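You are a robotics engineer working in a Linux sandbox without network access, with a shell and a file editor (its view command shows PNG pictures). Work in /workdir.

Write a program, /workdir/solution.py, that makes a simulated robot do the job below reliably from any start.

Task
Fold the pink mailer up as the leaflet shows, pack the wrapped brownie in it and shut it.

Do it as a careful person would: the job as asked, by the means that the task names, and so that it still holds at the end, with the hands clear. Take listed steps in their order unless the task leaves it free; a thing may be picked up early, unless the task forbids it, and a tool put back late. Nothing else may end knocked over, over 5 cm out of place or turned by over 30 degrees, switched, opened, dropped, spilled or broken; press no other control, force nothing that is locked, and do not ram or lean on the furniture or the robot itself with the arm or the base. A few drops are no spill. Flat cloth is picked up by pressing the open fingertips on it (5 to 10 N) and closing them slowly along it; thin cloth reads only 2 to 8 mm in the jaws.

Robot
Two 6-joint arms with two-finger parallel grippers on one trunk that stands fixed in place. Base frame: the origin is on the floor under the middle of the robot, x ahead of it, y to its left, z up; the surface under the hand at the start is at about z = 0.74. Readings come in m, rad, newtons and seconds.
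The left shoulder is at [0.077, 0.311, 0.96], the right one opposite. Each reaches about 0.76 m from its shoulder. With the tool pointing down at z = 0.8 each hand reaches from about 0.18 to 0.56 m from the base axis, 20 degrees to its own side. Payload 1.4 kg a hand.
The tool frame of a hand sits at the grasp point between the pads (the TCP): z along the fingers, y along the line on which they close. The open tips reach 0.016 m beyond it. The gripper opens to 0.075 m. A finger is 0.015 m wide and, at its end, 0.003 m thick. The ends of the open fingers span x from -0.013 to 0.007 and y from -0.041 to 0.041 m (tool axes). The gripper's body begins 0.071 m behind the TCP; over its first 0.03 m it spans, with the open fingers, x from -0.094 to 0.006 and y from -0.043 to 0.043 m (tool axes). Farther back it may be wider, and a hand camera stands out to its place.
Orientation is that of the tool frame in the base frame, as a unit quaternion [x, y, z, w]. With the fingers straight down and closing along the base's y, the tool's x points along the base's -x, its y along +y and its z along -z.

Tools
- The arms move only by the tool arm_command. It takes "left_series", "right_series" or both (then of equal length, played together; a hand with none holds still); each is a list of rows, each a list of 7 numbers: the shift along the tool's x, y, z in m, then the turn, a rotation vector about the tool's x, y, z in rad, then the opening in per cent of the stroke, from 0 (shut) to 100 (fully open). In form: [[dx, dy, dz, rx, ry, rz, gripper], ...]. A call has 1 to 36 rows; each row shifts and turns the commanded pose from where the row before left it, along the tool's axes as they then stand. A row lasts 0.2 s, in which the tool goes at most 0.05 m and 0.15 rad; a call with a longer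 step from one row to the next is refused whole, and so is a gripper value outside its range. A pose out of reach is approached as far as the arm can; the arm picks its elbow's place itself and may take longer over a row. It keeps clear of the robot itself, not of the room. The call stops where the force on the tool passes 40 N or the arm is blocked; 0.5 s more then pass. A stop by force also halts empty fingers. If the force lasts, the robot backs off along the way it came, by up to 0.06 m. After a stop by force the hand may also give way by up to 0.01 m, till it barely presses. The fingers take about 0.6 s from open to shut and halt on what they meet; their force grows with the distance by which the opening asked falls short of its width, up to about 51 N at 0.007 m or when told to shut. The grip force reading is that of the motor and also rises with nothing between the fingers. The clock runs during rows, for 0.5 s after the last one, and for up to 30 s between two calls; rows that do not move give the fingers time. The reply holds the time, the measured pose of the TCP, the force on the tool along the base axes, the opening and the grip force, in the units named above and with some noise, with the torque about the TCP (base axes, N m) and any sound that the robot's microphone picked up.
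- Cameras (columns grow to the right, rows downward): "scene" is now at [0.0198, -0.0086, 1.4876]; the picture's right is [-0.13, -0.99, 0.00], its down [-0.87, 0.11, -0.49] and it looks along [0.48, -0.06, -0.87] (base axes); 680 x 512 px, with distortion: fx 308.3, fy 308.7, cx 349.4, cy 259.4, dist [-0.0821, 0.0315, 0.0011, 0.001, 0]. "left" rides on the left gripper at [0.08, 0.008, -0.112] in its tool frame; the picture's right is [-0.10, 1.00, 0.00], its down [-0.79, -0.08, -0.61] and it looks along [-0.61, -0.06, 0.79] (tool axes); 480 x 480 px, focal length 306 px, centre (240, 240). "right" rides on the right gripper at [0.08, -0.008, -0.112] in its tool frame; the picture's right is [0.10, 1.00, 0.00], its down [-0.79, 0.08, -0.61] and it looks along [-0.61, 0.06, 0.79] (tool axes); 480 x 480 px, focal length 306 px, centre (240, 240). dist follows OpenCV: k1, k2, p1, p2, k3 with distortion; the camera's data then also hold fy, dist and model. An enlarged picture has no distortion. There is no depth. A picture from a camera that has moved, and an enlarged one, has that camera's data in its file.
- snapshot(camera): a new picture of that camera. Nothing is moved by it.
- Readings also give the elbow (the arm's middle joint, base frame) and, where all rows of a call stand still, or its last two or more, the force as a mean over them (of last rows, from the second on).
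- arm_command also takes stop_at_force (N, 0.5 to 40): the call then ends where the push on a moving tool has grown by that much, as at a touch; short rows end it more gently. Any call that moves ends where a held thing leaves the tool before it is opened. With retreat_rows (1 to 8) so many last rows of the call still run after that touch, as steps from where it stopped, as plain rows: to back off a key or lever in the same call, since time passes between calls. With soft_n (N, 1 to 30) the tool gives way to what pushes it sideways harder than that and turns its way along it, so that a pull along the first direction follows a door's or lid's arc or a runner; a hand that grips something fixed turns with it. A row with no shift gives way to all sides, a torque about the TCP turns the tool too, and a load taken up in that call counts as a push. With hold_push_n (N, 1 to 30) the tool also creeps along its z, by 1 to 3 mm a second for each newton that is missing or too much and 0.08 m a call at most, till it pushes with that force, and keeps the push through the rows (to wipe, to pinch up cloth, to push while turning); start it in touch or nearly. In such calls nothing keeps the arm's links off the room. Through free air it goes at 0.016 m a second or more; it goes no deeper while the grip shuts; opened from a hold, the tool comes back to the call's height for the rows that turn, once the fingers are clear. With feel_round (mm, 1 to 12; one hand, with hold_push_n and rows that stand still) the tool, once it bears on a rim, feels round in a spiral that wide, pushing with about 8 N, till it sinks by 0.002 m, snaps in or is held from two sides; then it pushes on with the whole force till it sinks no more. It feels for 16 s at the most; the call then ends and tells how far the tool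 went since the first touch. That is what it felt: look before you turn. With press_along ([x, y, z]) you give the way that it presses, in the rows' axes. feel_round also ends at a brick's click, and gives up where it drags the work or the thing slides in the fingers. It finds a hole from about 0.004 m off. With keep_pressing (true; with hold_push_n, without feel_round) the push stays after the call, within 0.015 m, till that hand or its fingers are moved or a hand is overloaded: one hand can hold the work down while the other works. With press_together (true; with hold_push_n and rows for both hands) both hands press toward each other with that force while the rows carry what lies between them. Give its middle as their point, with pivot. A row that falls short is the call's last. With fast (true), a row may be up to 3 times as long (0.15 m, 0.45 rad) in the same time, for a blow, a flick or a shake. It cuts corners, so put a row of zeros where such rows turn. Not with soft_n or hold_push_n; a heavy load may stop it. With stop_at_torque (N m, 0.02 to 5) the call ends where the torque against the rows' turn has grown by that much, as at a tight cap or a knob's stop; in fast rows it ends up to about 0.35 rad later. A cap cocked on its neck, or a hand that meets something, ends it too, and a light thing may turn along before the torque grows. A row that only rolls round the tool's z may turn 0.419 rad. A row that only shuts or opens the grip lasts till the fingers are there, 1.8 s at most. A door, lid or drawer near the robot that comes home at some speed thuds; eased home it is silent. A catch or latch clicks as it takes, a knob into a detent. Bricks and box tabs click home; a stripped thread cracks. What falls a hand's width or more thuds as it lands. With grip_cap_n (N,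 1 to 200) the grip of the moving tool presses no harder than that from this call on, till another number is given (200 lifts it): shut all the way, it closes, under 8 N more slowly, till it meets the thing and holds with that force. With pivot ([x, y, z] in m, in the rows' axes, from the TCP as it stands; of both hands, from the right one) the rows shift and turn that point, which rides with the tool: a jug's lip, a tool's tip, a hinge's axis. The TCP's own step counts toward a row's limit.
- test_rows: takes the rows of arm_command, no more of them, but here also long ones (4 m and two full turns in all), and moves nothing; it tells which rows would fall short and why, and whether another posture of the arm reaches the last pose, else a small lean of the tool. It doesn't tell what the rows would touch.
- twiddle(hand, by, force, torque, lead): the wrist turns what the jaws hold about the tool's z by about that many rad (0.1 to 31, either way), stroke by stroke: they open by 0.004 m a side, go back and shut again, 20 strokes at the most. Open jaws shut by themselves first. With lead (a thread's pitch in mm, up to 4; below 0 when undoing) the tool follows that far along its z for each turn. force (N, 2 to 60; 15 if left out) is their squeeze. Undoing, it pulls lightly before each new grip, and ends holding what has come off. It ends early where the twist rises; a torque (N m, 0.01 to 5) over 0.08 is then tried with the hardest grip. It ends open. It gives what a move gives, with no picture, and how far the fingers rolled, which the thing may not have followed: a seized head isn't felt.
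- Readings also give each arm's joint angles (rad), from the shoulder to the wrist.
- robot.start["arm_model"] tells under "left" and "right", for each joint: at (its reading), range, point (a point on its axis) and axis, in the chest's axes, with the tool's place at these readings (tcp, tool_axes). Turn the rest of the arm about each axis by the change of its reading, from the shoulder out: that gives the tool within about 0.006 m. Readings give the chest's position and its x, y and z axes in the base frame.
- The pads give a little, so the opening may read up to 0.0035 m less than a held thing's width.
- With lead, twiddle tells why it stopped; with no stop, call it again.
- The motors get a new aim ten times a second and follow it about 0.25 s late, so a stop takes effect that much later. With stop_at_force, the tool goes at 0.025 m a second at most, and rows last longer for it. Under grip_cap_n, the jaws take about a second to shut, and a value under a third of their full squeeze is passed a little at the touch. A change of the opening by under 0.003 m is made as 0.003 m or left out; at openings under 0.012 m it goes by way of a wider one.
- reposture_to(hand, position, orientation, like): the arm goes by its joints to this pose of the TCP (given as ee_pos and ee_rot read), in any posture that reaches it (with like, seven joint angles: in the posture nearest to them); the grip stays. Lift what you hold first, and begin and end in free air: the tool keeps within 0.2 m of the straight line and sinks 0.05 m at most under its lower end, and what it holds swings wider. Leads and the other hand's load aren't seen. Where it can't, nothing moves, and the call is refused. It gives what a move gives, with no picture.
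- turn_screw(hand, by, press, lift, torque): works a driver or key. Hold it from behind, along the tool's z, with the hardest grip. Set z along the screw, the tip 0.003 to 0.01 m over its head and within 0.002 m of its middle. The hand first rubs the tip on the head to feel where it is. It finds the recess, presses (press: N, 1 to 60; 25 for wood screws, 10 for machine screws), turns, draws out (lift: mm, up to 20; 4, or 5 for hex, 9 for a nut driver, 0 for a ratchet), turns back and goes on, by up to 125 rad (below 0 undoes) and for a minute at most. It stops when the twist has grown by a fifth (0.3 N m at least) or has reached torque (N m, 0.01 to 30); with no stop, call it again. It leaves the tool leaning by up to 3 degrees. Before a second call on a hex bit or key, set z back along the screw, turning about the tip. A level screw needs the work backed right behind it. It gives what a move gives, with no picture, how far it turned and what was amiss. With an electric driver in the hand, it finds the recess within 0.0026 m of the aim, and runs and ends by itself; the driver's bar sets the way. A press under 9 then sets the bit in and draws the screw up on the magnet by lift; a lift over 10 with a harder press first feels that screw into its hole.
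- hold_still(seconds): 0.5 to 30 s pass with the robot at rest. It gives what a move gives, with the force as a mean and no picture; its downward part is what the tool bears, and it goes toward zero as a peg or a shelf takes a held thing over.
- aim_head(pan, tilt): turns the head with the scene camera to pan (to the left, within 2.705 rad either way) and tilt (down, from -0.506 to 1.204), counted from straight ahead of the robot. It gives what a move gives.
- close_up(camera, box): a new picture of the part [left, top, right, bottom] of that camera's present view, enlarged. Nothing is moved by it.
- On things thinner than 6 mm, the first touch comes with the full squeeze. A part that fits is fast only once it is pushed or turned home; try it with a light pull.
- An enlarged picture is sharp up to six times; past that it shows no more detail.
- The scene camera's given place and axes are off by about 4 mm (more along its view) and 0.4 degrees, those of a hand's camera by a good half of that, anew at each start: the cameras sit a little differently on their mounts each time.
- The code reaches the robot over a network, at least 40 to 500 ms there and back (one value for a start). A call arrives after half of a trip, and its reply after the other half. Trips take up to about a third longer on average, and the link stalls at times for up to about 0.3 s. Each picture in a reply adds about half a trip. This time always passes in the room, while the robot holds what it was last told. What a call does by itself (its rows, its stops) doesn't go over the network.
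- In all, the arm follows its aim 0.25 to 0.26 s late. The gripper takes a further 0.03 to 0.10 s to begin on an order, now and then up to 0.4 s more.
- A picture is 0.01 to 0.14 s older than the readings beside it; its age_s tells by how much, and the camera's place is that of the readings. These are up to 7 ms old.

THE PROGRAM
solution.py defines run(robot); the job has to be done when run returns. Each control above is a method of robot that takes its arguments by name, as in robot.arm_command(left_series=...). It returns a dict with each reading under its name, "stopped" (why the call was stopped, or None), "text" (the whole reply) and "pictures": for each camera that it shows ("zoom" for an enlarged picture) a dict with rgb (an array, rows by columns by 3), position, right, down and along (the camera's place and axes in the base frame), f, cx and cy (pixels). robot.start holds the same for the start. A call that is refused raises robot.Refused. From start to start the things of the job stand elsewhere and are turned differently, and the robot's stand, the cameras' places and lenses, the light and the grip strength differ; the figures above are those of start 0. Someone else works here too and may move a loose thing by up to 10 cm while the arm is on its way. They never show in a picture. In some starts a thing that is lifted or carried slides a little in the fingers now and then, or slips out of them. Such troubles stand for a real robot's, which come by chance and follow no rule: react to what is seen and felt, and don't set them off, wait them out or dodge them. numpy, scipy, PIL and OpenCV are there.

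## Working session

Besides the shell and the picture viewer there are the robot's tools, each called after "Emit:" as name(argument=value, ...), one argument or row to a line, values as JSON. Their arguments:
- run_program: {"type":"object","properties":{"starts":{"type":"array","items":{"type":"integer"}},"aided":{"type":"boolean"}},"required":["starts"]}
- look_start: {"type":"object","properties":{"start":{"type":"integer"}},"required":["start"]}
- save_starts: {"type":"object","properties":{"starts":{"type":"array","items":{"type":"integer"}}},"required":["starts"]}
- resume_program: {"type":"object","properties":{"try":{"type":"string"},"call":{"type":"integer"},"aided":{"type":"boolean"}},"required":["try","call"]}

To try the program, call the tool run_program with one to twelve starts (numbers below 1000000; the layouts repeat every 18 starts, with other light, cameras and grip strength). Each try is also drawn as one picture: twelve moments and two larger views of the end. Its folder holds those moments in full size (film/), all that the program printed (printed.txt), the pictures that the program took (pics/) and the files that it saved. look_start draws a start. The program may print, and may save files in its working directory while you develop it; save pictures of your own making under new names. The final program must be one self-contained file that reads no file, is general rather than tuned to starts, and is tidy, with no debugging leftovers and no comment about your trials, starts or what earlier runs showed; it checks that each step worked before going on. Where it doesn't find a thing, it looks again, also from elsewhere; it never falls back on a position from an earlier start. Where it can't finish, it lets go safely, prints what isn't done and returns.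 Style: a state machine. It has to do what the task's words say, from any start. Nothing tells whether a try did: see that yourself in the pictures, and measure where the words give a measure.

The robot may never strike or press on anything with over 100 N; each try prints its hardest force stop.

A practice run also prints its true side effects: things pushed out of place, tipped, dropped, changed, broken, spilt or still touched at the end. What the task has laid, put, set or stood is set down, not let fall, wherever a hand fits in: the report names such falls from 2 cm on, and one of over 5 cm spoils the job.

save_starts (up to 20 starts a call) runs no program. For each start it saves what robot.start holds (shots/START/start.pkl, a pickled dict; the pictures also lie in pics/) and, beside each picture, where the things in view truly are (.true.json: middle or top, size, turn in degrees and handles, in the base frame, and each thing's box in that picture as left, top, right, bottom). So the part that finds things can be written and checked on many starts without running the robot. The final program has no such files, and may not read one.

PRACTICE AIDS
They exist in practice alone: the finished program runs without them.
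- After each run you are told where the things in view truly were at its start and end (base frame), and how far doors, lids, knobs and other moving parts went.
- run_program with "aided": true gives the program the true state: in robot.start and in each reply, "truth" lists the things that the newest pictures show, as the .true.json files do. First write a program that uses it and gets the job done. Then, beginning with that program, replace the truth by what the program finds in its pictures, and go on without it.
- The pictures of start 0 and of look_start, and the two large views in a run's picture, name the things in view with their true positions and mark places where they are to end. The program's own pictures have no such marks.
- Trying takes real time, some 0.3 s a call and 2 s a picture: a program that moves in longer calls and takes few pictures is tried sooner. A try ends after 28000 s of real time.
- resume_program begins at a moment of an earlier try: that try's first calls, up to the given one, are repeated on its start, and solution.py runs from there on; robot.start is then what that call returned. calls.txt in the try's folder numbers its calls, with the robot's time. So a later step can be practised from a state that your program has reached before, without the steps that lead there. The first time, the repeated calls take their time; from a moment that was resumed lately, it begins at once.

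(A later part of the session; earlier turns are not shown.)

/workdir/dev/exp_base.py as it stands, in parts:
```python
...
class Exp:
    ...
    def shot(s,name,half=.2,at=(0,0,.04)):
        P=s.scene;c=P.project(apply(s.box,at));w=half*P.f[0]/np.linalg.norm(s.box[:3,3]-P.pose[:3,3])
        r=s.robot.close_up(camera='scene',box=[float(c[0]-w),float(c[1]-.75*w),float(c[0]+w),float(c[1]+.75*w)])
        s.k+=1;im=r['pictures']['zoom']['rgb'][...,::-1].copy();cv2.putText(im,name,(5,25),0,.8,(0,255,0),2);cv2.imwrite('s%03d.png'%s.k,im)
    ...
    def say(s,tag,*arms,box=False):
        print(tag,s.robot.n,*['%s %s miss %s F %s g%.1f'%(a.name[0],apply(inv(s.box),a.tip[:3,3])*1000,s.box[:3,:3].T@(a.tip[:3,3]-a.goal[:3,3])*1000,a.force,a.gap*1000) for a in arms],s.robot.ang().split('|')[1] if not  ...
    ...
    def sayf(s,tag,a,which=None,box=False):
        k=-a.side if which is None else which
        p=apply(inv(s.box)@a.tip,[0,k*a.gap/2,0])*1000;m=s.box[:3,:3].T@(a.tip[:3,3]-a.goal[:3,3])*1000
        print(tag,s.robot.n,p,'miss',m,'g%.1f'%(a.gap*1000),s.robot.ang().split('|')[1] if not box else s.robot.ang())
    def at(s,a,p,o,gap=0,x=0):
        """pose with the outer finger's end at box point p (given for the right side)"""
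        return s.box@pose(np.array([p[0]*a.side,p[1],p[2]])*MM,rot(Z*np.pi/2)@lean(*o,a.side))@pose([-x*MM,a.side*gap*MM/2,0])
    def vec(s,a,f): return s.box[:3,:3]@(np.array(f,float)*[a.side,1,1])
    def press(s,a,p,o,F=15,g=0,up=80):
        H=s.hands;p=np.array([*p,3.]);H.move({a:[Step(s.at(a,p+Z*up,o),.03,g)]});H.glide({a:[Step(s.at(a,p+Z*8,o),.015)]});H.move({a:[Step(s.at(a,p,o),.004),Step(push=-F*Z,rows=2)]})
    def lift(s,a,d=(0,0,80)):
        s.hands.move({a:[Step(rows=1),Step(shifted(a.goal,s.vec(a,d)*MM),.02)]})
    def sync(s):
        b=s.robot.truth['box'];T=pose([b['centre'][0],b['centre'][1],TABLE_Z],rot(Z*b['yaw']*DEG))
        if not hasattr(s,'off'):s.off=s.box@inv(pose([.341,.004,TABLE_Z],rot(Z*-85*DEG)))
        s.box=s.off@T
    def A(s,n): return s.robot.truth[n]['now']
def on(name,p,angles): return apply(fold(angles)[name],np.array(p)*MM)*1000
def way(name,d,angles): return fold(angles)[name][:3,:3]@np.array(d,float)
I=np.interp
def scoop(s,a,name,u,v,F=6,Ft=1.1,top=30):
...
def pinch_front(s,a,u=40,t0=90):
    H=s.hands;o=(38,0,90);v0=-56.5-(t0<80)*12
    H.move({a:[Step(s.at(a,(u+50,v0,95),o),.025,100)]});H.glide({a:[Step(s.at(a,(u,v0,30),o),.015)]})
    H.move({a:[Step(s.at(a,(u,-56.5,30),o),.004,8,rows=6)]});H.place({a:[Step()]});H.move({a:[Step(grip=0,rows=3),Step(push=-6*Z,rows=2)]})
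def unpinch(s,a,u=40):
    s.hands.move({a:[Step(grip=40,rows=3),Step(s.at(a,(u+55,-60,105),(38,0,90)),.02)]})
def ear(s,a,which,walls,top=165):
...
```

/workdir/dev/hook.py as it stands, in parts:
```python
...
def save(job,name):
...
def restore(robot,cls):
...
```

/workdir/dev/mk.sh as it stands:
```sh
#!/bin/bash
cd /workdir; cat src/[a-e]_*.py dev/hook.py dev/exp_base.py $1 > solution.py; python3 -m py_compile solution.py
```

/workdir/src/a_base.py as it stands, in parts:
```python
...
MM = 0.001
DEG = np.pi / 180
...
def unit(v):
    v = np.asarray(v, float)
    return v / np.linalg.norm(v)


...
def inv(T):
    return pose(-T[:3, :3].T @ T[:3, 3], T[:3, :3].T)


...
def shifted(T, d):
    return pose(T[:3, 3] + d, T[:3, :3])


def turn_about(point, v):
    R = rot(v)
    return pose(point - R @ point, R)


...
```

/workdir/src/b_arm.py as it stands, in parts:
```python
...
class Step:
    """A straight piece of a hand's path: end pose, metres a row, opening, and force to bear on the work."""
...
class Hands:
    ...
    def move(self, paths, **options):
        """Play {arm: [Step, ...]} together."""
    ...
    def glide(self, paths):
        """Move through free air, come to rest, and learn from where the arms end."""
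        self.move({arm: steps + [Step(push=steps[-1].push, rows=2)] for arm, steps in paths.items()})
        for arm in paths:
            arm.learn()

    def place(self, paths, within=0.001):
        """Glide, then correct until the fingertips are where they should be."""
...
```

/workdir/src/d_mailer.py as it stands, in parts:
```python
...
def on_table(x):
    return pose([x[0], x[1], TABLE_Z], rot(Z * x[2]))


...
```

View /workdir/view/tops.png

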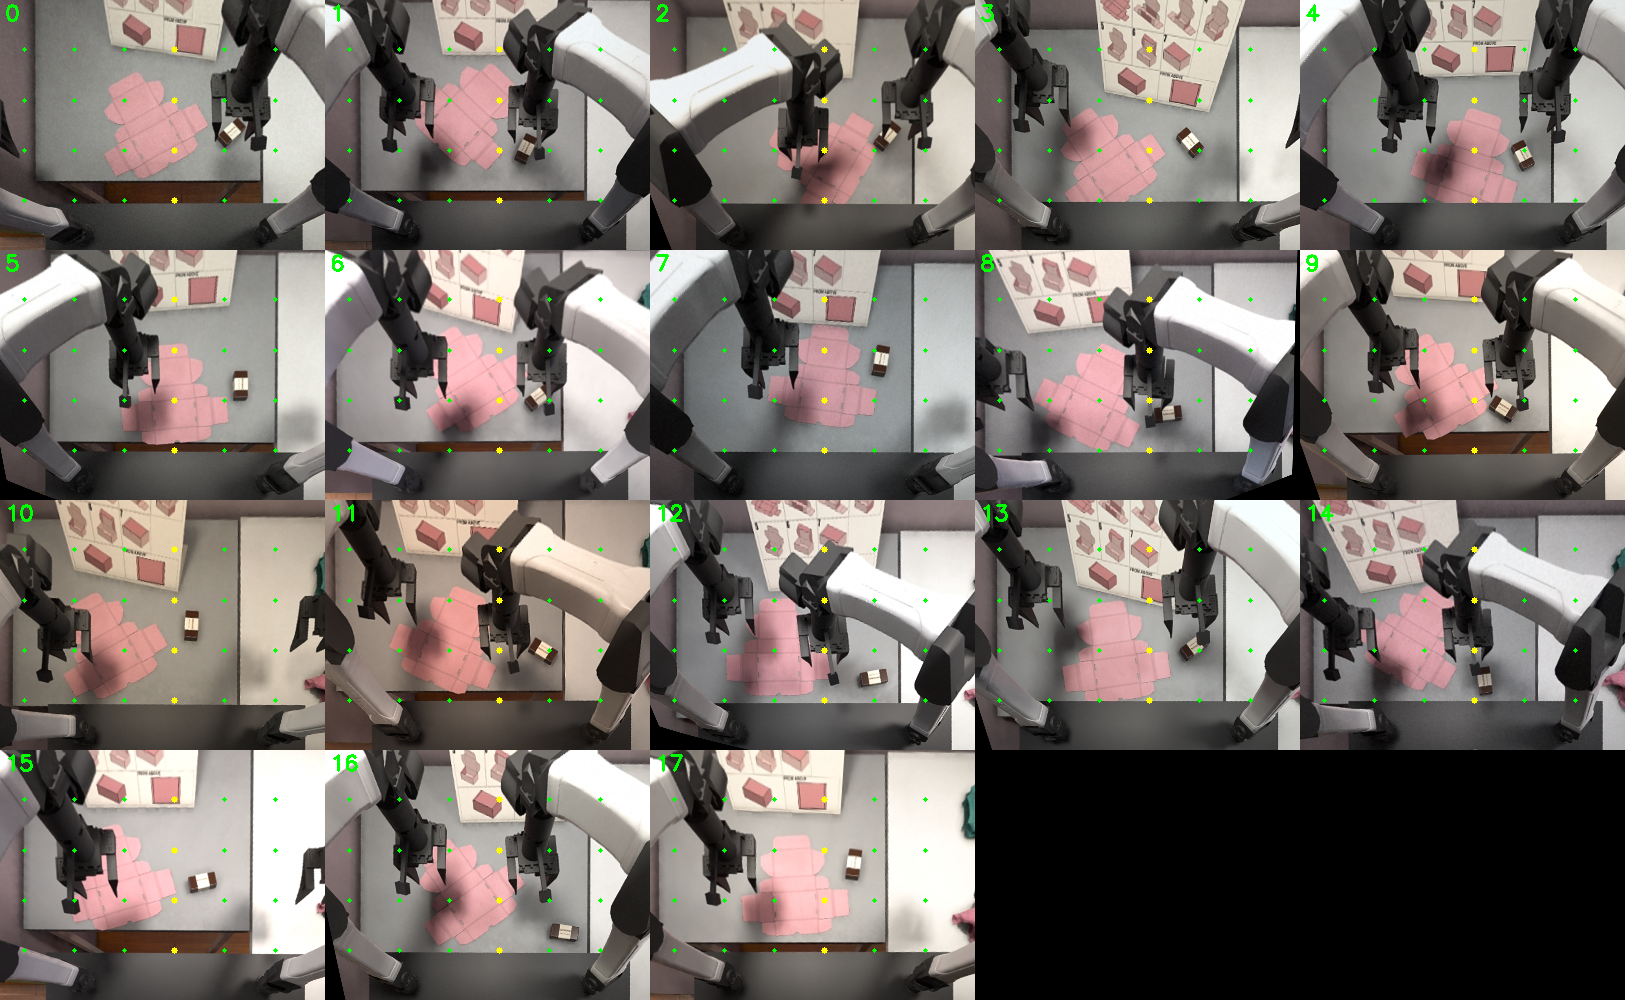

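```bash
cd /workdir
cat > dev/e.py <<'E'
def run(robot):
    s,tag=restore(robot,Exp)
    L,R=s.left,s.right;H=s.hands;a=L;s.sync()
    H.move({a:[Step(s.at(a,(200,0,140),(45,0,30)),.03)]})
    s.press(L,(10,-20),(45,0,90),10);H.move({L:[Step(shifted(L.goal,X*.055),.006,push=3.8*X-10*Z),Step(push=-10*Z,rows=2)]});s.lift(L,(0,0,20));s.say('drag',box=True);s.sync()
    s.press(L,(50,-35),(45,0,90),20,up=15);a=R;s.sync()
    for k in range(3):
        if scoop(s,a,'front ear',137.4,-80,top=38)>8:break
    else:return
    save(s,'fe');o=(65,0,0)
    H.move({a:[Step(s.at(a,(155,-95,30),o,75),.02)]});H.place({a:[Step(s.at(a,(146,-95,4),o,75),.01)]})
    H.move({a:[Step(s.at(a,(92,-100,3),o,75),.006,push=s.vec(a,(-1,0,0)))]});s.sayf('under',a)
    H.move({a:[Step(s.at(a,(72,-100,3),o,75),.004,push=s.vec(a,(-4,0,0)))]});s.sayf('under',a)
    def st(t,F=1):
        an={'front':t};p=on('front',(72,-100,-3),an);p[2]=max(p[2],3);g=I(t,[20,60],[75,0])
        return Step(s.at(a,p,(I(t,[0,15,50,95],[65,70,65,55]),I(t,[0,40],[0,-10]),0),g),.008,g/.75,push=s.vec(a,way('front',(0,0,3.3*F*min(1,t/10)),an)))
    for T in (np.linspace(0,30,7),np.linspace(30,85,8)):
        H.move({a:[st(t) for t in T[1:]]});s.sayf('sweep',a,box=True)
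        if s.A('front')<15:return
    s.shot('front')
    H.move({a:[Step(shifted(a.goal,s.vec(a,(0,-35,-10))*MM),.01),Step(shifted(a.goal,s.vec(a,(90,-35,20))*MM),.02)]});s.say('out',box=True);s.sync()
    pinch_front(s,R,t0=45);s.say('pinch',R,box=True);s.lift(L,(60,0,80));s.say('free',R,box=True);s.shot('pinch');s.sync();save(s,'pinchR')
E
dev/mk.sh dev/e.py
```

```text
(no output)
```

Emit:
resume_program(
  try="024_start5",
  call=98,
  aided=true,
)

```text
start 5: the program crashed; ended at 299 s after 17 calls; force stops 0; side effects: mailer is still touched; mailer right front ear is still touched; picture: runs/029_start5/film.png
truly, at the start (base frame, m): pink mailer middle [0.341, 0.004, 0.741], turned -85.0 degrees; wrapped brownie middle [0.446, -0.252, 0.754], turned -179.0 degrees; pink mailer inside top [0.345, 0.005, 0.743], turned -85.0 degrees; pink mailer left outer wall middle [0.33, 0.121, 0.741], turned to -0.0 degrees (shut 90.0, open 0.0); pink mailer left wall top middle [0.327, 0.153, 0.741], turned to 0.0 degrees (shut 90.0, open 0.0); pink mailer left front ear middle [0.247, 0.106, 0.741], turned to -0.0 degrees (shut 90.0, open 0.0); pink mailer left inner wall middle [0.324, 0.185, 0.741], turned to 0.0 degrees (shut 90.0, open 0.0); pink mailer left back ear middle [0.415, 0.121, 0.741], turned to 0.0 degrees (shut 90.0, open 0.0); pink mailer front wall middle [0.256, -0.003, 0.741], turned to 0.0 degrees (shut 90.0, open 0.0); pink mailer back wall middle [0.426, 0.012, 0.741], turned to -0.0 degrees (shut 90.0, open 0.0); pink mailer left lid wing middle [0.501, 0.117, 0.741], turned to 0.0 degrees (shut 90.0, open 0.0); pink mailer lid middle [0.509, 0.02, 0.741], turned to -0.0 degrees (shut 90.0, open 0.0);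 pink mailer right outer wall middle [0.351, -0.113, 0.741], turned to -0.0 degrees (shut 90.0, open 0.0); pink mailer right front ear middle [0.267, -0.113, 0.741], turned to -0.0 degrees (shut 90.0, open 0.0); pink mailer right back ear middle [0.434, -0.098, 0.741], turned to 0.0 degrees (shut 90.0, open 0.0); pink mailer right wall top middle [0.354, -0.145, 0.741], turned to 0.0 degrees (shut 90.0, open 0.0)
truly, at the end (base frame, m): pink mailer middle [0.343, 0.003, 0.741], turned -85.0 degrees; wrapped brownie middle [0.446, -0.252, 0.754], turned -179.0 degrees; pink mailer inside top [0.347, 0.003, 0.743], turned -85.0 degrees; pink mailer right front ear middle [0.268, -0.113, 0.749], turned to 16.4 degrees (shut 90.0, open 0.0); pink mailer left outer wall middle [0.333, 0.12, 0.742], turned to 0.0 degrees (shut 90.0, open 0.0); pink mailer left front ear middle [0.25, 0.105, 0.742], turned to 0.1 degrees (shut 90.0, open 0.0); pink mailer front wall middle [0.258, -0.005, 0.742], turned to 0.1 degrees (shut 90.0, open 0.0); pink mailer left wall top middle [0.33, 0.152, 0.742], turned to -0.0 degrees (shut 90.0, open 0.0); pink mailer right outer wall middle [0.353, -0.114, 0.742], turned to 0.0 degrees (shut 90.0, open 0.0); pink mailer back wall middle [0.41, 0.008, 0.768], turned to 67.0 degrees (shut 90.0, open 0.0); pink mailer right wall top middle [0.356, -0.147, 0.742], turned to 1.2 degrees (shut 90.0, open 0.0); pink mailer left back ear middle [0.406, 0.118, 0.765], turned to -12.8 degrees (shut 90.0, open 0.0); pink mailer right inner wall middle [0.358, -0.178, 0.742], turned to -0.0 degrees (shut 90.0, open 0.0); pink mailer left inner wall middle [0.327, 0.184, 0.742], turned to 0.0 degrees (shut 90.0, open 0.0); pink mailer left lid wing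 middle [0.43, 0.108, 0.848], turned to 15.1 degrees (shut 90.0, open 0.0); pink mailer lid middle [0.443, 0.011, 0.845], turned to -0.2 degrees (shut 90.0, open 0.0)
truly, parts that move: pink mailer left outer wall turns from 90 (shut) to 0 (open) degrees: -0 at the start, -0 to -0 on the way, 0 at the end; pink mailer left wall top turns from 90 (shut) to 0 (open) degrees: 0 at the start, 0 to 0 on the way, -0 at the end; pink mailer left front ear turns from 90 (shut) to 0 (open) degrees: -0 at the start, -0 to 0.1 on the way, 0.1 at the end; pink mailer left inner wall turns from 90 (shut) to 0 (open) degrees: 0 at the start, 0 to 0 on the way, 0 at the end; pink mailer left back ear turns from 90 (shut) to 0 (open) degrees: 0 at the start, -18.4 to 0 on the way, -12.8 at the end; pink mailer front wall turns from 90 (shut) to 0 (open) degrees: 0 at the start, 0 to 0.1 on the way, 0.1 at the end; pink mailer back wall turns from 90 (shut) to 0 (open) degrees: -0 at the start, -0 to 84.9 on the way, 67 at the end; pink mailer left lid wing turns from 90 (shut) to 0 (open) degrees: 0 at the start, 0 to 15.2 on the way, 15.1 at the end
restored /workdir/state/back_98_258.0_238972969.pkl 0.0000
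drag 104 box [0.342, 0.004, 0.741] -85.0 0 | back=66.8 RFE=1.1 RBE=-12.7 RT=1.3 LBE=-12.7 LW=15.2
in 110 [134.  -77.6  -0.6] miss [-3.4  2.  -1.3] g75.0  back=67.0 RFE=1.0 RBE=-12.8 RT=1.2 LBE=-12.8 LW=15.2
up 111 [125.9 -77.3  30.3] miss [-1.   2.6 -2.4] g75.0  back=67.0 RFE=37.7 RBE=-12.8 RT=1.2 LBE=-12.8 LW=15.2
== ckpt fe call 112 t 290.9
   >> 115 ["right hand out of reach, approached as far as the arm can: row 9 (row 9: the arm would meet the robot's body; short by 0.006 m and 0.0 rad)"]
Traceback (most recent call last):
  File "solution.py", line 674, in run
    H.move({a:[Step(s.at(a,(92,-100,3),o,75),.006,push=s.vec(a,(-1,0,0)))]});s.sayf('under',a)
    ~~~~~~^^^^^^^^^^^^^^^^^^^^^^^^^^^^^^^^^^^^^^^^^^^^^^^^^^^^^^^^^^^^^^^^^^
  File "solution.py", line 284, in move
    raise Trouble("the arms were stopped: " + str(self.reply["stopped"]))
<run_path>.Trouble: the arms were stopped: None
```

```bash
cd /workdir; cat > dev/e.py <<'E'
def run(robot):
    s,tag=restore(robot,Exp)
    L,R=s.left,s.right;H=s.hands;s.sync();o=(25,0,0)
    for F,d,turn in((8,(.05,0),0),(8,(0,.04),25),(14,(-.04,-.04),-30)):
        H.move({a:[Step(s.at(a,(140,0,50),o),.03,0)] for a in H.both});H.glide({a:[Step(s.at(a,(140,0,10),o),.015)] for a in H.both})
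        H.move({a:[Step(s.at(a,(140,0,3),o),.004),Step(push=-F*Z,rows=2)] for a in H.both});s.sync();s.say('on',L,R,box=True)
        B0=s.box;P={}
        for a in H.both:
            p0=a.goal;st=[]
            for k in np.linspace(0,1,5)[1:]:
                T=shifted(turn_about(B0[:3,3],Z*turn*DEG*k),np.r_[d,0]*k)@p0;v=T[:3,3]-(st[-1].pose if st else p0)[:3,3]
                st.append(Step(T,.008,push=-F*Z+.38*F*unit(v),rows=3))
            P[a]=st+[Step(push=-F*Z,rows=2)]
        H.move(P);s.sync();s.say('dragged',L,R,box=True)
        H.move({a:[Step(rows=2),Step(shifted(a.goal,Z*.04),.02)] for a in H.both});s.sync();s.say('off',box=True)
E
dev/mk.sh dev/e.py
```

```text
(no output)
```

Emit:
resume_program(
  try="007_start5",
  call=44,
  aided=true,
)

```text
start 5: the program ran to its end; ended at 167 s after 15 calls; force stops 0; side effects: none; picture: runs/030_start5/film.png
truly, at the start (base frame, m): pink mailer middle [0.341, 0.004, 0.741], turned -85.0 degrees; wrapped brownie middle [0.446, -0.252, 0.754], turned -179.0 degrees; pink mailer inside top [0.345, 0.005, 0.743], turned -85.0 degrees; pink mailer left outer wall middle [0.33, 0.121, 0.741], turned to -0.0 degrees (shut 90.0, open 0.0); pink mailer left wall top middle [0.327, 0.153, 0.741], turned to 0.0 degrees (shut 90.0, open 0.0); pink mailer left front ear middle [0.247, 0.106, 0.741], turned to -0.0 degrees (shut 90.0, open 0.0); pink mailer left inner wall middle [0.324, 0.185, 0.741], turned to 0.0 degrees (shut 90.0, open 0.0); pink mailer left back ear middle [0.415, 0.121, 0.741], turned to 0.0 degrees (shut 90.0, open 0.0); pink mailer front wall middle [0.256, -0.003, 0.741], turned to 0.0 degrees (shut 90.0, open 0.0); pink mailer back wall middle [0.426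, 0.012, 0.741], turned to -0.0 degrees (shut 90.0, open 0.0); pink mailer left lid wing middle [0.501, 0.117, 0.741], turned to 0.0 degrees (shut 90.0, open 0.0); pink mailer lid middle [0.509, 0.02, 0.741], turned to -0.0 degrees (shut 90.0, open 0.0); pink mailer right outer wall middle [0.351, -0.113, 0.741], turned to -0.0 degrees (shut 90.0, open 0.0); pink mailer right front ear middle [0.267, -0.113, 0.741], turned to -0.0 degrees (shut 90.0, open 0.0); pink mailer right back ear middle [0.434, -0.098, 0.741], turned to 0.0 degrees (shut 90.0, open 0.0); pink mailer right wall top middle [0.354, -0.145, 0.741], turned to 0.0 degrees (shut 90.0, open 0.0)
truly, at the end (base frame, m): pink mailer middle [0.366, 0.003, 0.742], turned -94.0 degrees; wrapped brownie middle [0.446, -0.252, 0.754], turned -179.0 degrees; pink mailer inside top [0.37, 0.003, 0.743], turned -94.0 degrees; pink mailer right wall top middle [0.356, -0.147, 0.742], turned to 0.7 degrees (shut 90.0, open 0.0); pink mailer left wall top middle [0.375, 0.152, 0.742], turned to 0.8 degrees (shut 90.0, open 0.0); pink mailer right inner wall middle [0.354, -0.178, 0.742], turned to -0.0 degrees (shut 90.0, open 0.0); pink mailer right outer wall middle [0.358, -0.114, 0.742], turned to -0.0 degrees (shut 90.0, open 0.0); pink mailer left outer wall middle [0.373, 0.12, 0.742], turned to -0.0 degrees (shut 90.0, open 0.0); pink mailer left inner wall middle [0.377, 0.184, 0.742], turned to -0.0 degrees (shut 90.0, open 0.0); pink mailer right front ear middle [0.275, -0.101, 0.742], turned to 0.0 degrees (shut 90.0, open 0.0); pink mailer left back ear middle [0.457, 0.107, 0.742], turned to 0.1 degrees (shut 90.0, open 0.0); pink mailer left front ear middle [0.289, 0.118, 0.742], turned to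 0.0 degrees (shut 90.0, open 0.0); pink mailer right back ear middle [0.443, -0.112, 0.742], turned to 0.1 degrees (shut 90.0, open 0.0); pink mailer front wall middle [0.281, 0.008, 0.742], turned to 0.1 degrees (shut 90.0, open 0.0); pink mailer back wall middle [0.451, -0.003, 0.742], turned to -0.0 degrees (shut 90.0, open 0.0); pink mailer left lid wing middle [0.542, 0.09, 0.742], turned to 0.0 degrees (shut 90.0, open 0.0)
truly, parts that move: pink mailer left outer wall turns from 90 (shut) to 0 (open) degrees: -0 at the start, -0.1 to -0 on the way, -0 at the end; pink mailer left wall top turns from 90 (shut) to 0 (open) degrees: 0 at the start, 0 to 0.8 on the way, 0.8 at the end; pink mailer left front ear turns from 90 (shut) to 0 (open) degrees: -0 at the start, -0 to -0 on the way, 0 at the end; pink mailer left inner wall turns from 90 (shut) to 0 (open) degrees: 0 at the start, 0 to 0 on the way, -0 at the end; pink mailer left back ear turns from 90 (shut) to 0 (open) degrees: 0 at the start, 0 to 0.1 on the way, 0.1 at the end; pink mailer front wall turns from 90 (shut) to 0 (open) degrees: 0 at the start, 0 to 0.1 on the way, 0.1 at the end; pink mailer back wall turns from 90 (shut) to 0 (open) degrees: -0 at the start, -0 to -0 on the way, -0 at the end; pink mailer left lid wing turns from 90 (shut) to 0 (open) degrees: 0 at the start, 0 to 0 on the way, 0 at the end
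restored /workdir/state/cal_44_129.5_234929139.pkl 0.0000
on 47 l [-140.8    0.4    2. ] miss [-0.8  0.4 -1. ] F [-4.6  1.3 10.2] g0.0 r [140.4  -1.5   1.1] miss [ 0.4 -1.5 -1.9] F [ 1.6  0.6 12. ] g0.0 box [0.341, 0.004, 0.741] -85.0 0 | 
dragged 48 l [-140.9    4.7    1.5] miss [-1.4 -3.7 -1.5] F [-8.3  0.3  9.6] g0.0 r [141.7  -1.1   1.1] miss [ 1.2 -4.6 -1.9] F [-8.1  0.3  9.4] g0.0 box [0.385, 0.004, 0.742] -84.0 0 | LT=0.5
off 49 box [0.385, 0.004, 0.742] -84.0 0 | LT=0.5
on 52 l [-143.    -0.8    2.6] miss [-3.  -0.8 -0.4] F [-0.1  1.3 12.3] g0.0 r [141.8   0.7   1.5] miss [ 1.8  0.7 -1.5] F [ 3.1 -1.6 11.6] g0.0 box [0.385, 0.004, 0.741] -84.0 0 | LT=0.5
dragged 53 l [-145.8  -42.5    1.9] miss [ -3.  -10.6  -1.1] F [3.2 1.6 3.7] g0.0 r [140.5   6.5   1.3] miss [ 6.1 -0.6 -1.7] F [-14.2  -5.9  10.7] g0.0 box [0.398, 0.045, 0.742] -67.0 0 | RT=0.6
off 54 box [0.398, 0.045, 0.742] -67.0 0 | RT=0.6
on 57 l [-143.3   -0.1    1.4] miss [-3.3 -0.1 -1.6] F [-5.9  3.  17.4] g0.0 r [141.5   0.6   0.1] miss [ 1.5  0.6 -2.9] F [ 6.6  0.9 17.7] g0.0 box [0.398, 0.045, 0.741] -67.0 0 | RT=0.7 LT=0.6
dragged 58 l [-143.3   -0.2    0.9] miss [-2.1  0.5 -2.1] F [-6.4  1.9 15.6] g0.0 r [142.6  -3.    0.8] miss [ 4.2 12.4 -2.2] F [ 6.4 -0.1  8.8] g0.0 box [0.366, 0.003, 0.742] -94.0 0 | RT=0.7 LT=0.8
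off 59 box [0.366, 0.003, 0.742] -94.0 0 | RT=0.7 LT=0.8
```

```bash
cd /workdir; cat >> dev/exp_base.py <<'E'
def drag(s,x,y=0,yaw=-90,F=14,o=(45,5,0)):
    H=s.hands
    H.move({a:[Step(s.at(a,(175,-10,50),o),.03,0)] for a in H.both});H.glide({a:[Step(s.at(a,(142,-10,11),o),.015)] for a in H.both})
    H.move({a:[Step(s.at(a,(140,-10,3),o),.004),Step(push=-F*Z,rows=2)] for a in H.both})
    M=on_table([x,y,yaw*DEG]);P={}
    for a in H.both:
        T=M@inv(s.box)@a.goal;f=-F*Z+.38*F*unit(T[:3,3]-a.goal[:3,3]);P[a]=[Step(push=f,rows=2),Step(T,.008,push=f),Step(push=-F*Z,rows=2)]
    H.move(P);H.move({a:[Step(rows=2),Step(shifted(a.goal,s.vec(a,(.03,0,.05))),.02)] for a in H.both});s.sync();s.say('drag',box=True)
E
python3 - <<'E'
s=open('/workdir/dev/e.py').read()
open('/workdir/dev/e.py','w').write('''def run(robot):
    s,tag=restore(robot,Exp)
    L,R=s.left,s.right;H=s.hands;a=L;s.sync()
    H.move({a:[Step(s.at(a,(200,0,80),(45,0,0)),.03)]});s.sync();drag(s,.395)
    H.move({L:[Step(s.at(L,(160,-35,110),(45,0,60)),.03)]})
    s.press(L,(50,-35),(45,0,90),20);a=R;s.sync()
    for k in range(3):
        if scoop(s,a,'front ear',137.4,-80,top=38)>8:break
    else:return
    save(s,'fe');o=(65,0,0)
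    H.move({a:[Step(s.at(a,(155,-95,30),o,75),.02)]});H.place({a:[Step(s.at(a,(146,-95,4),o,75),.01)]})
    H.move({a:[Step(s.at(a,(92,-100,3),o,75),.006,push=s.vec(a,(-1,0,0)))]});s.sayf('under',a)
    H.move({a:[Step(s.at(a,(72,-100,3),o,75),.004,push=s.vec(a,(-4,0,0)))]});s.sayf('under',a)
    def st(t,F=1):
        an={'front':t};p=on('front',(72,-100,-3),an);p[2]=max(p[2],3);g=I(t,[20,60],[75,0])
        return Step(s.at(a,p,(I(t,[0,15,50,95],[65,70,65,55]),I(t,[0,40],[0,-10]),0),g),.008,g/.75,push=s.vec(a,way('front',(0,0,3.3*F*min(1,t/10)),an)))
    for T in (np.linspace(0,30,7),np.linspace(30,85,8)):
        H.move({a:[st(t) for t in T[1:]]});s.sayf('sweep',a,box=True)
        if s.A('front')<15:return
    s.shot('front')
    H.move({a:[Step(shifted(a.goal,s.vec(a,(0,-35,-10))*MM),.01),Step(shifted(a.goal,s.vec(a,(90,-35,20))*MM),.02)]});s.say('out',box=True);s.sync()
    pinch_front(s,R,t0=45);s.say('pinch',R,box=True);s.lift(L,(60,0,80));s.say('free',R,box=True);s.shot('pinch');s.sync();save(s,'pinchR')
''')
E
dev/mk.sh dev/e.py
```

```text
(no output)
```

Emit:
resume_program(
  try="024_start5",
  call=98,
  aided=true,
)

```text
start 5: the program ran to its end; ended at 306 s after 20 calls; force stops 0; side effects: mailer is still touched; mailer right front ear is still touched; picture: runs/031_start5/film.png
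truly, at the start (base frame, m): pink mailer middle [0.341, 0.004, 0.741], turned -85.0 degrees; wrapped brownie middle [0.446, -0.252, 0.754], turned -179.0 degrees; pink mailer inside top [0.345, 0.005, 0.743], turned -85.0 degrees; pink mailer left outer wall middle [0.33, 0.121, 0.741], turned to -0.0 degrees (shut 90.0, open 0.0); pink mailer left wall top middle [0.327, 0.153, 0.741], turned to 0.0 degrees (shut 90.0, open 0.0); pink mailer left front ear middle [0.247, 0.106, 0.741], turned to -0.0 degrees (shut 90.0, open 0.0); pink mailer left inner wall middle [0.324, 0.185, 0.741], turned to 0.0 degrees (shut 90.0, open 0.0); pink mailer left back ear middle [0.415, 0.121, 0.741], turned to 0.0 degrees (shut 90.0, open 0.0); pink mailer front wall middle [0.256, -0.003, 0.741], turned to 0.0 degrees (shut 90.0, open 0.0); pink mailer back wall middle [0.426, 0.012, 0.741], turned to -0.0 degrees (shut 90.0, open 0.0); pink mailer left lid wing middle [0.501, 0.117, 0.741], turned to 0.0 degrees (shut 90.0, open 0.0); pink mailer lid middle [0.509, 0.02, 0.741], turned to -0.0 degrees (shut 90.0, open 0.0); pink mailer right outer wall middle [0.351, -0.113, 0.741], turned to -0.0 degrees (shut 90.0, open 0.0); pink mailer right front ear middle [0.267, -0.113, 0.741], turned to -0.0 degrees (shut 90.0, open 0.0); pink mailer right back ear middle [0.434, -0.098, 0.741], turned to 0.0 degrees (shut 90.0, open 0.0); pink mailer right wall top middle [0.354, -0.145, 0.741], turned to 0.0 degrees (shut 90.0, open 0.0)
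truly, at the end (base frame, m): pink mailer middle [0.381, 0.001, 0.743], turned -87.0 degrees; wrapped brownie middle [0.446, -0.252, 0.754], turned -179.0 degrees; pink mailer inside top [0.385, 0.002, 0.745], turned -87.0 degrees; pink mailer right front ear middle [0.305, -0.108, 0.763], turned to 32.1 degrees (shut 90.0, open 0.0); pink mailer left front ear middle [0.292, 0.107, 0.746], turned to 0.3 degrees (shut 90.0, open 0.0); pink mailer left outer wall middle [0.375, 0.119, 0.742], turned to 1.5 degrees (shut 90.0, open 0.0); pink mailer front wall middle [0.296, -0.002, 0.748], turned to 10.9 degrees (shut 90.0, open 0.0); pink mailer left wall top middle [0.374, 0.151, 0.742], turned to 0.8 degrees (shut 90.0, open 0.0); pink mailer right outer wall middle [0.386, -0.116, 0.745], turned to -0.1 degrees (shut 90.0, open 0.0); pink mailer left back ear middle [0.443, 0.114, 0.767], turned to -18.4 degrees (shut 90.0, open 0.0); pink mailer back wall middle [0.441, 0.005, 0.772], turned to 82.6 degrees (shut 90.0, open 0.0); pink mailer right wall top middle [0.388, -0.148, 0.746], turned to -0.1 degrees (shut 90.0, open 0.0); pink mailer left inner wall middle [0.372, 0.183, 0.743], turned to 0.0 degrees (shut 90.0, open 0.0); pink mailer right inner wall middle [0.389, -0.18, 0.746], turned to 0.2 degrees (shut 90.0, open 0.0); pink mailer left lid wing middle [0.441, 0.104, 0.855], turned to 15.1 degrees (shut 90.0, open 0.0); pink mailer lid middle [0.45, 0.007, 0.855], turned to 1.1 degrees (shut 90.0, open 0.0)
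truly, parts that move: pink mailer left outer wall turns from 90 (shut) to 0 (open) degrees: -0 at the start, -0.1 to 1.5 on the way, 1.5 at the end; pink mailer left wall top turns from 90 (shut) to 0 (open) degrees: 0 at the start, 0 to 0.8 on the way, 0.8 at the end; pink mailer left front ear turns from 90 (shut) to 0 (open) degrees: -0 at the start, -0 to 0.3 on the way, 0.3 at the end; pink mailer left inner wall turns from 90 (shut) to 0 (open) degrees: 0 at the start, 0 to 0 on the way, 0 at the end; pink mailer left back ear turns from 90 (shut) to 0 (open) degrees: 0 at the start, -18.4 to 0 on the way, -18.4 at the end; pink mailer front wall turns from 90 (shut) to 0 (open) degrees: 0 at the start, 0 to 10.9 on the way, 10.9 at the end; pink mailer back wall turns from 90 (shut) to 0 (open) degrees: -0 at the start, -0 to 84.9 on the way, 82.6 at the end; pink mailer left lid wing turns from 90 (shut) to 0 (open) degrees: 0 at the start, 0 to 15.2 on the way, 15.1 at the end
restored /workdir/state/back_98_258.0_238972969.pkl 0.0000
drag 104 box [0.379, 0.001, 0.742] -88.0 0 | back=82.6 lid=1.3? RFE=1.1 RBE=-18.4 RT=1.1 LBE=-18.4 LW=15.2 LT=0.8
in 111 [133.5 -79.2  -0.2] miss [-3.9  0.5 -0.7] g75.0  back=82.6 lid=1.2? RFE=0.6 RBE=-18.4 RT=1.1 LBE=-18.4 LW=15.2 LT=0.8
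up 112 [125.7 -78.9  30.3] miss [-1.2  1.1 -2.5] g75.0  back=82.6 lid=1.2? RFE=36.4 RBE=-18.4 RT=1.1 LBE=-18.4 LW=15.2 LT=0.8
== ckpt fe call 113 t 293.4
under 116 [  93.6 -102.2    2.8] miss [ 1.5 -1.9 -0.4] g74.8  back=82.6 lid=1.2 RFE=22.5 RBE=-18.4? RT=1.1 LBE=-18.4 LW=15.1 LT=0.8
under 117 [  80.  -100.2    2.8] miss [ 7.5  1.3 -0.4] g75.0  front=7.0 back=82.6 lid=1.1 RFE=29.8 RBE=-18.4? RT=1.1 LBE=-18.4 LW=15.1 LT=0.8
sweep 118 [ 79.8 -98.3   8.7] miss [  6.   -0.9 -10.9] g57.2 box [0.381, 0.001, 0.743] -87.0 1 | front=10.9 back=82.6 lid=1.1 RFE=32.1 RBE=-18.4? LBE=-18.4 LW=15.1 LO=1.5 LT=0.8
```

```bash
cd /workdir; python3 - <<'E'
s=open('/workdir/dev/e.py').read()
a=s.index("    H.move({a:[Step(s.at(a,(200");b=s.index("o=(65,0,0)")
s=s[:a]+"    s.lift(L,(0,0,15));s.press(L,(15,-18),(45,0,90),22,up=15);a=R;s.sync();"+s[b:]
s=s.replace("(92,-100,3)","(92,-106,3)").replace("(72,-100,3)","(72,-106,3)").replace("(72,-100,-3)","(72,I(t,[0,50],[-106,-100]),-3)").replace("3.3*F*min","I(t,[20,60],[5.5,4])*F*min").replace("s.A('front')<15","s.A('front')<12")
open('/workdir/dev/e.py','w').write(s)
E
dev/mk.sh dev/e.py
```

```text
(no output)
```

Emit:
resume_program(
  try="031_start5",
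  call=113,
  aided=true,
)

```text
start 5: the program ran to its end; ended at 339 s after 22 calls; force stops 0; side effects: none; picture: runs/032_start5/film.png
truly, at the start (base frame, m): pink mailer middle [0.341, 0.004, 0.741], turned -85.0 degrees; wrapped brownie middle [0.446, -0.252, 0.754], turned -179.0 degrees; pink mailer inside top [0.345, 0.005, 0.743], turned -85.0 degrees; pink mailer left outer wall middle [0.33, 0.121, 0.741], turned to -0.0 degrees (shut 90.0, open 0.0); pink mailer left wall top middle [0.327, 0.153, 0.741], turned to 0.0 degrees (shut 90.0, open 0.0); pink mailer left front ear middle [0.247, 0.106, 0.741], turned to -0.0 degrees (shut 90.0, open 0.0); pink mailer left inner wall middle [0.324, 0.185, 0.741], turned to 0.0 degrees (shut 90.0, open 0.0); pink mailer left back ear middle [0.415, 0.121, 0.741], turned to 0.0 degrees (shut 90.0, open 0.0); pink mailer front wall middle [0.256, -0.003, 0.741], turned to 0.0 degrees (shut 90.0, open 0.0); pink mailer back wall middle [0.426, 0.012, 0.741], turned to -0.0 degrees (shut 90.0, open 0.0); pink mailer left lid wing middle [0.501, 0.117, 0.741], turned to 0.0 degrees (shut 90.0, open 0.0); pink mailer lid middle [0.509, 0.02, 0.741], turned to -0.0 degrees (shut 90.0, open 0.0); pink mailer right outer wall middle [0.351, -0.113, 0.741], turned to -0.0 degrees (shut 90.0, open 0.0); pink mailer right front ear middle [0.267, -0.113, 0.741], turned to -0.0 degrees (shut 90.0, open 0.0); pink mailer right back ear middle [0.434, -0.098, 0.741], turned to 0.0 degrees (shut 90.0, open 0.0); pink mailer right wall top middle [0.354, -0.145, 0.741], turned to 0.0 degrees (shut 90.0, open 0.0)
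truly, at the end (base frame, m): pink mailer middle [0.376, -0.039, 0.747], turned -73.0 degrees; wrapped brownie middle [0.449, -0.264, 0.754], turned -169.0 degrees; pink mailer inside top [0.38, -0.038, 0.748], turned -73.0 degrees; pink mailer right front ear middle [0.33, -0.166, 0.768], turned to 22.1 degrees (shut 90.0, open 0.0); pink mailer front wall middle [0.295, -0.064, 0.755], turned to 13.3 degrees (shut 90.0, open 0.0); pink mailer left lid wing middle [0.418, 0.08, 0.854], turned to 14.5 degrees (shut 90.0, open 0.0); pink mailer right outer wall middle [0.41, -0.152, 0.753], turned to 4.0 degrees (shut 90.0, open 0.0); pink mailer left outer wall middle [0.342, 0.073, 0.743], turned to 1.8 degrees (shut 90.0, open 0.0); pink mailer left wall top middle [0.332, 0.104, 0.743], turned to 0.5 degrees (shut 90.0, open 0.0); pink mailer left back ear middle [0.41, 0.086, 0.767], turned to -18.0 degrees (shut 90.0, open 0.0); pink mailer right wall top middle [0.42, -0.182, 0.757], turned to 3.0 degrees (shut 90.0, open 0.0); pink mailer left inner wall middle [0.323, 0.134, 0.743], turned to -0.0 degrees (shut 90.0, open 0.0); pink mailer left front ear middle [0.264, 0.041, 0.751], turned to 0.7 degrees (shut 90.0, open 0.0); pink mailer right inner wall middle [0.429, -0.212, 0.763], turned to 2.8 degrees (shut 90.0, open 0.0); pink mailer right back ear middle [0.474, -0.122, 0.775], turned to -18.3 degrees (shut 90.0, open 0.0); pink mailer back wall middle [0.435, -0.02, 0.774], turned to 79.7 degrees (shut 90.0, open 0.0)
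truly, parts that move: pink mailer left outer wall turns from 90 (shut) to 0 (open) degrees: -0 at the start, -0.1 to 7.6 on the way, 1.8 at the end; pink mailer left wall top turns from 90 (shut) to 0 (open) degrees: 0 at the start, 0 to 0.8 on the way, 0.5 at the end; pink mailer left front ear turns from 90 (shut) to 0 (open) degrees: -0 at the start, -0 to 6.1 on the way, 0.7 at the end; pink mailer left inner wall turns from 90 (shut) to 0 (open) degrees: 0 at the start, 0 to 0 on the way, -0 at the end; pink mailer left back ear turns from 90 (shut) to 0 (open) degrees: 0 at the start, -28.3 to 0 on the way, -18 at the end; pink mailer front wall turns from 90 (shut) to 0 (open) degrees: 0 at the start, 0 to 21.1 on the way, 13.3 at the end; pink mailer back wall turns from 90 (shut) to 0 (open) degrees: -0 at the start, -0 to 86.4 on the way, 79.7 at the end; pink mailer left lid wing turns from 90 (shut) to 0 (open) degrees: 0 at the start, 0 to 15.2 on the way, 14.5 at the end
restored /workdir/state/fe_113_293.4_240040758.pkl 0.0000
under 123 [  93.5 -108.     2.8] miss [ 1.4 -1.7 -0.3] g74.8  back=82.6 lid=1.1 RFE=22.2 RBE=-18.4? RT=1.1 LBE=-18.4 LW=15.1 LT=0.8
under 124 [  78.4 -107.1    2.9] miss [ 5.9  0.2 -0.4] g75.0  front=7.6 back=82.6 lid=1.1 RFE=29.8 RBE=-18.4? RT=1.1 LBE=-18.4 LW=15.1 LT=0.8
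sweep 125 [  79.1 -103.8   12.6] miss [ 5.7 -3.8 -8.4] g56.5 box [0.38, 0.0, 0.741] -88.0 0 | front=21.1 back=82.6 lid=1.1 RFE=36.9 RBE=-18.4? LBE=-18.4 LW=15.1 LT=0.8
sweep 126 [ 92.3 -78.5  11.5] miss [ 18.  -13.5 -30.1] g7.3 box [0.396, 0.003, 0.743] -80.0 1 | front=12.4 back=82.1 lid=0.8 RFE=46.8 RBE=-18.4? LBE=-18.3 LW=15.1 LO=1.5 LT=0.6
out 128 box [0.379, -0.044, 0.754] -71.0 8 | front=15.4 back=86.4 lid=-8.1 RFE=30.3 RBE=-18.4? RO=-1.0 LFE=6.1 LBE=-28.3 LW=15.1 LO=7.6 LT=0.6
pinch 133 r [ 47.1 -65.1  18.3] miss [  7.1  -8.6 -11.7] F [0.5 0.6 4. ] g0.0 box [0.377, -0.041, 0.741] -73.0 0 | front=13.3 back=79.8 lid=-1.2 RFE=22.1 RBE=-18.3? RO=9.9 RT=4.4 RI=3.8 LFE=0.7 LBE=-18.0 LW=14.5 LO=0.7 LT=0.5
free 134 r [ 47.8 -65.7  17.3] miss [  7.8  -9.2 -12.7] F [-0.1 -0.2  4. ] g0.0 box [0.376, -0.039, 0.747] -73.0 3 | front=13.3 back=79.7 lid=-1.2? RFE=22.1 RBE=-18.3 RO=4.0 RT=3.0 RI=2.8 LFE=0.7 LBE=-18.0 LW=14.5 LO=1.8 LT=0.5
== ckpt pinchR call 135 t 338.3
```

```bash
cd /workdir; python3 - <<'E'
s=open('/workdir/dev/e.py').read()
a=s.index("    def st(t")
s=s[:a]+'''    def st(t,F=1):
        an={'front':t};p=on('front',(70,-106,-2),an);p[2]=max(p[2],3)
        return Step(s.at(a,p,(I(t,[0,15,60],[65,68,62]),0,I(t,[15,60],[0,-20])),75),.008,push=s.vec(a,way('front',(0,0,6.5*F*min(1,t/10)),an)))
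    for T in (np.linspace(0,30,7),np.linspace(30,62,6)):
        H.move({a:[st(t) for t in T[1:]]});s.sayf('sweep',a,box=True)
    s.shot('front')
    if s.A('front')<40:return
    H.move({a:[st(t,max(0,t-30)/32) for t in np.linspace(62,20,5)[1:]]});H.move({a:[Step(shifted(a.goal,s.vec(a,(80,0,20))*MM),.02)]});s.say('out',box=True);s.sync()
    o=(38,0,90)
    def pr(t):
        p=on('front',(40,-114.5,0),{'front':t});p[2]=max(p[2]-26,7);g=np.clip(-p[1]-45,0,75) if t<90 else 7;p[1]-=2*(t==90)
        return Step(s.at(a,p,o,-g),.008,g/.75,push=s.vec(a,(0,I(t,[15,30,70,90],[0,4,3,0]),0)))
    k=pr(15);k.pose=shifted(k.pose,s.vec(a,(0,-7,0))*MM)
    H.move({a:[Step(shifted(k.pose,s.vec(a,(60,0,70))*MM),.025,100)]});H.glide({a:[k]})
    H.move({a:[pr(t) for t in np.linspace(15,60,7)]});s.sayf('raise',a,1,box=True)
    H.move({a:[pr(t) for t in (70,80,90)]+[Step(rows=2)]});s.say('raise',a,box=True)
    H.move({a:[Step(grip=0,rows=3),Step(push=-6*Z,rows=2)]});s.say('pinch',R,box=True);s.lift(L,(60,0,80));s.say('free',R,box=True);s.shot('pinch');s.sync();save(s,'pinchR')
'''
open('/workdir/dev/e.py','w').write(s)
E
dev/mk.sh dev/e.py
```

```text
(no output)
```

Emit:
resume_program(
  try="031_start5",
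  call=113,
  aided=true,
)

```text
start 5: the program ran to its end; ended at 344 s after 23 calls; force stops 0; side effects: mailer front is still touched; picture: runs/033_start5/film.png
truly, at the start (base frame, m): pink mailer middle [0.341, 0.004, 0.741], turned -85.0 degrees; wrapped brownie middle [0.446, -0.252, 0.754], turned -179.0 degrees; pink mailer inside top [0.345, 0.005, 0.743], turned -85.0 degrees; pink mailer left outer wall middle [0.33, 0.121, 0.741], turned to -0.0 degrees (shut 90.0, open 0.0); pink mailer left wall top middle [0.327, 0.153, 0.741], turned to 0.0 degrees (shut 90.0, open 0.0); pink mailer left front ear middle [0.247, 0.106, 0.741], turned to -0.0 degrees (shut 90.0, open 0.0); pink mailer left inner wall middle [0.324, 0.185, 0.741], turned to 0.0 degrees (shut 90.0, open 0.0); pink mailer left back ear middle [0.415, 0.121, 0.741], turned to 0.0 degrees (shut 90.0, open 0.0); pink mailer front wall middle [0.256, -0.003, 0.741], turned to 0.0 degrees (shut 90.0, open 0.0); pink mailer back wall middle [0.426, 0.012, 0.741], turned to -0.0 degrees (shut 90.0, open 0.0); pink mailer left lid wing middle [0.501, 0.117, 0.741], turned to 0.0 degrees (shut 90.0, open 0.0); pink mailer lid middle [0.509, 0.02, 0.741], turned to -0.0 degrees (shut 90.0, open 0.0); pink mailer right outer wall middle [0.351, -0.113, 0.741], turned to -0.0 degrees (shut 90.0, open 0.0); pink mailer right front ear middle [0.267, -0.113, 0.741], turned to -0.0 degrees (shut 90.0, open 0.0); pink mailer right back ear middle [0.434, -0.098, 0.741], turned to 0.0 degrees (shut 90.0, open 0.0); pink mailer right wall top middle [0.354, -0.145, 0.741], turned to 0.0 degrees (shut 90.0, open 0.0)
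truly, at the end (base frame, m): pink mailer middle [0.387, 0.001, 0.741], turned -86.0 degrees; wrapped brownie middle [0.446, -0.252, 0.754], turned -179.0 degrees; pink mailer inside top [0.391, 0.001, 0.743], turned -86.0 degrees; pink mailer front wall middle [0.33, -0.003, 0.77], turned to 89.2 degrees (shut 90.0, open 0.0); pink mailer right front ear middle [0.346, -0.111, 0.769], turned to 16.9 degrees (shut 90.0, open 0.0); pink mailer left front ear middle [0.322, 0.106, 0.769], turned to 0.1 degrees (shut 90.0, open 0.0); pink mailer left lid wing middle [0.446, 0.104, 0.855], turned to 15.1 degrees (shut 90.0, open 0.0); pink mailer right outer wall middle [0.396, -0.116, 0.742], turned to 0.2 degrees (shut 90.0, open 0.0); pink mailer left outer wall middle [0.378, 0.118, 0.742], turned to 0.9 degrees (shut 90.0, open 0.0); pink mailer left wall top middle [0.375, 0.151, 0.742], turned to 0.6 degrees (shut 90.0, open 0.0); pink mailer left back ear middle [0.447, 0.115, 0.768], turned to -18.3 degrees (shut 90.0, open 0.0); pink mailer right wall top middle [0.398, -0.148, 0.742], turned to 0.8 degrees (shut 90.0, open 0.0); pink mailer back wall middle [0.447, 0.006, 0.77], turned to 81.5 degrees (shut 90.0, open 0.0); pink mailer lid middle [0.459, 0.007, 0.853], turned to 1.0 degrees (shut 90.0, open 0.0); pink mailer left inner wall middle [0.373, 0.182, 0.743], turned to -0.0 degrees (shut 90.0, open 0.0); pink mailer right back ear middle [0.463, -0.102, 0.768], turned to -18.3 degrees (shut 90.0, open 0.0)
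truly, parts that move: pink mailer left outer wall turns from 90 (shut) to 0 (open) degrees: -0 at the start, -0 to 0.9 on the way, 0.9 at the end; pink mailer left wall top turns from 90 (shut) to 0 (open) degrees: 0 at the start, 0 to 0.8 on the way, 0.6 at the end; pink mailer left front ear turns from 90 (shut) to 0 (open) degrees: -0 at the start, -0 to 0.1 on the way, 0.1 at the end; pink mailer left inner wall turns from 90 (shut) to 0 (open) degrees: 0 at the start, 0 to 0 on the way, -0 at the end; pink mailer left back ear turns from 90 (shut) to 0 (open) degrees: 0 at the start, -18.4 to 0 on the way, -18.3 at the end; pink mailer front wall turns from 90 (shut) to 0 (open) degrees: 0 at the start, 0 to 89.2 on the way, 89.2 at the end; pink mailer back wall turns from 90 (shut) to 0 (open) degrees: -0 at the start, -0 to 82.6 on the way, 81.5 at the end; pink mailer left lid wing turns from 90 (shut) to 0 (open) degrees: 0 at the start, 0 to 15.1 on the way, 15.1 at the end
restored /workdir/state/fe_113_293.4_240040758.pkl 0.0000
under 123 [  92.7 -107.1    2.6] miss [ 0.6 -0.9 -0.5] g74.8  front=0.5 back=82.6 lid=1.1 RFE=22.9 RBE=-18.4? RT=1.1 LBE=-18.4 LW=15.1 LT=0.8
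under 124 [  78.  -106.2    2.9] miss [ 5.6  1.  -0.4] g74.8  front=8.1 back=82.6 lid=1.1 RFE=30.0 RBE=-18.4? RT=1.1 LBE=-18.4 LW=15.1 LT=0.8
sweep 125 [  75.9 -103.4   13.6] miss [  5.   -0.8 -10.2] g75.0 box [0.38, 0.0, 0.741] -88.0 0 | front=22.6 back=82.6 lid=1.1 RFE=32.6 RBE=-18.4? RT=1.1 LBE=-18.4 LW=15.1 LT=0.8
sweep 126 [ 78.4 -81.2  30.8] miss [  7.5   2.7 -13.8] g75.0 box [0.383, 0.0, 0.741] -86.0 0 | front=55.7 back=82.5 lid=1.1 RFE=36.1 RBE=-18.4 RT=1.1 LBE=-18.3 LW=15.1 LT=0.8
out 129 box [0.384, 0.0, 0.741] -86.0 0 | front=26.8 back=82.5 lid=1.1 RFE=17.0 RBE=-18.4 RT=1.1 LBE=-18.3 LW=15.1 LT=0.8
raise 132 [ 39.3 -93.9  23.5] miss [-0.8 -7.1 -2. ] g41.8 box [0.387, 0.001, 0.741] -86.0 0 | front=44.8 back=81.8 lid=1.0 RFE=16.9 RBE=-18.3 RT=0.9 LBE=-18.3 LW=15.1 LO=0.6 LT=0.7
raise 133 r [ 38.4 -60.2  38.7] miss [-1.6 -3.7  5.2] F [-2.7 -0.4 -3.2] g6.4 box [0.387, 0.001, 0.741] -85.0 0 | front=81.0 back=81.6 lid=1.0 RFE=16.9 RBE=-18.3 RT=0.9 LBE=-18.3 LW=15.1 LO=0.9 LT=0.6
pinch 134 r [ 38.7 -54.6  37.5] miss [-1.3  1.9  4. ] F [ 2.3 -0.6 13.4] g2.6 box [0.387, 0.001, 0.741] -86.0 0 | front=89.1 back=81.5 lid=1.0 RFE=16.9 RBE=-18.3 RT=0.8 LBE=-18.3 LW=15.1 LO=0.9 LT=0.6
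free 135 r [ 38.4 -54.9  37.6] miss [-1.6  1.6  4.1] F [-0.6 -0.6 13.4] g2.6 box [0.387, 0.001, 0.741] -86.0 0 | front=89.2 back=81.5 lid=1.0 RFE=16.9 RBE=-18.3 RT=0.8 LBE=-18.3 LW=15.1 LO=0.9 LT=0.6
== ckpt pinchR call 136 t 343.4
```

```bash
cd /workdir; cp dev/e.py dev/e_front.py; cat > dev/e.py <<'E'
def run(robot):
    s,tag=restore(robot,Exp)
    L,R=s.left,s.right;H=s.hands;s.sync()
    for w in('front','back'):ear(s,L,w,{'front':90,'back':s.A('back')});s.sync()
    H.move({L:[Step(s.at(L,(150,-56,110),(38,0,60)),.025,100)]})
    pinch_front(s,L);s.say('pinch',L,R,box=True);unpinch(s,R);s.sync();s.say('swap',box=True);save(s,'pinchL')
    for w in('front','back'):ear(s,R,w,{'front':90,'back':s.A('back')});s.sync()
    s.shot('ears');save(s,'ears')
E
dev/mk.sh dev/e.py
```

```text
(no output)
```

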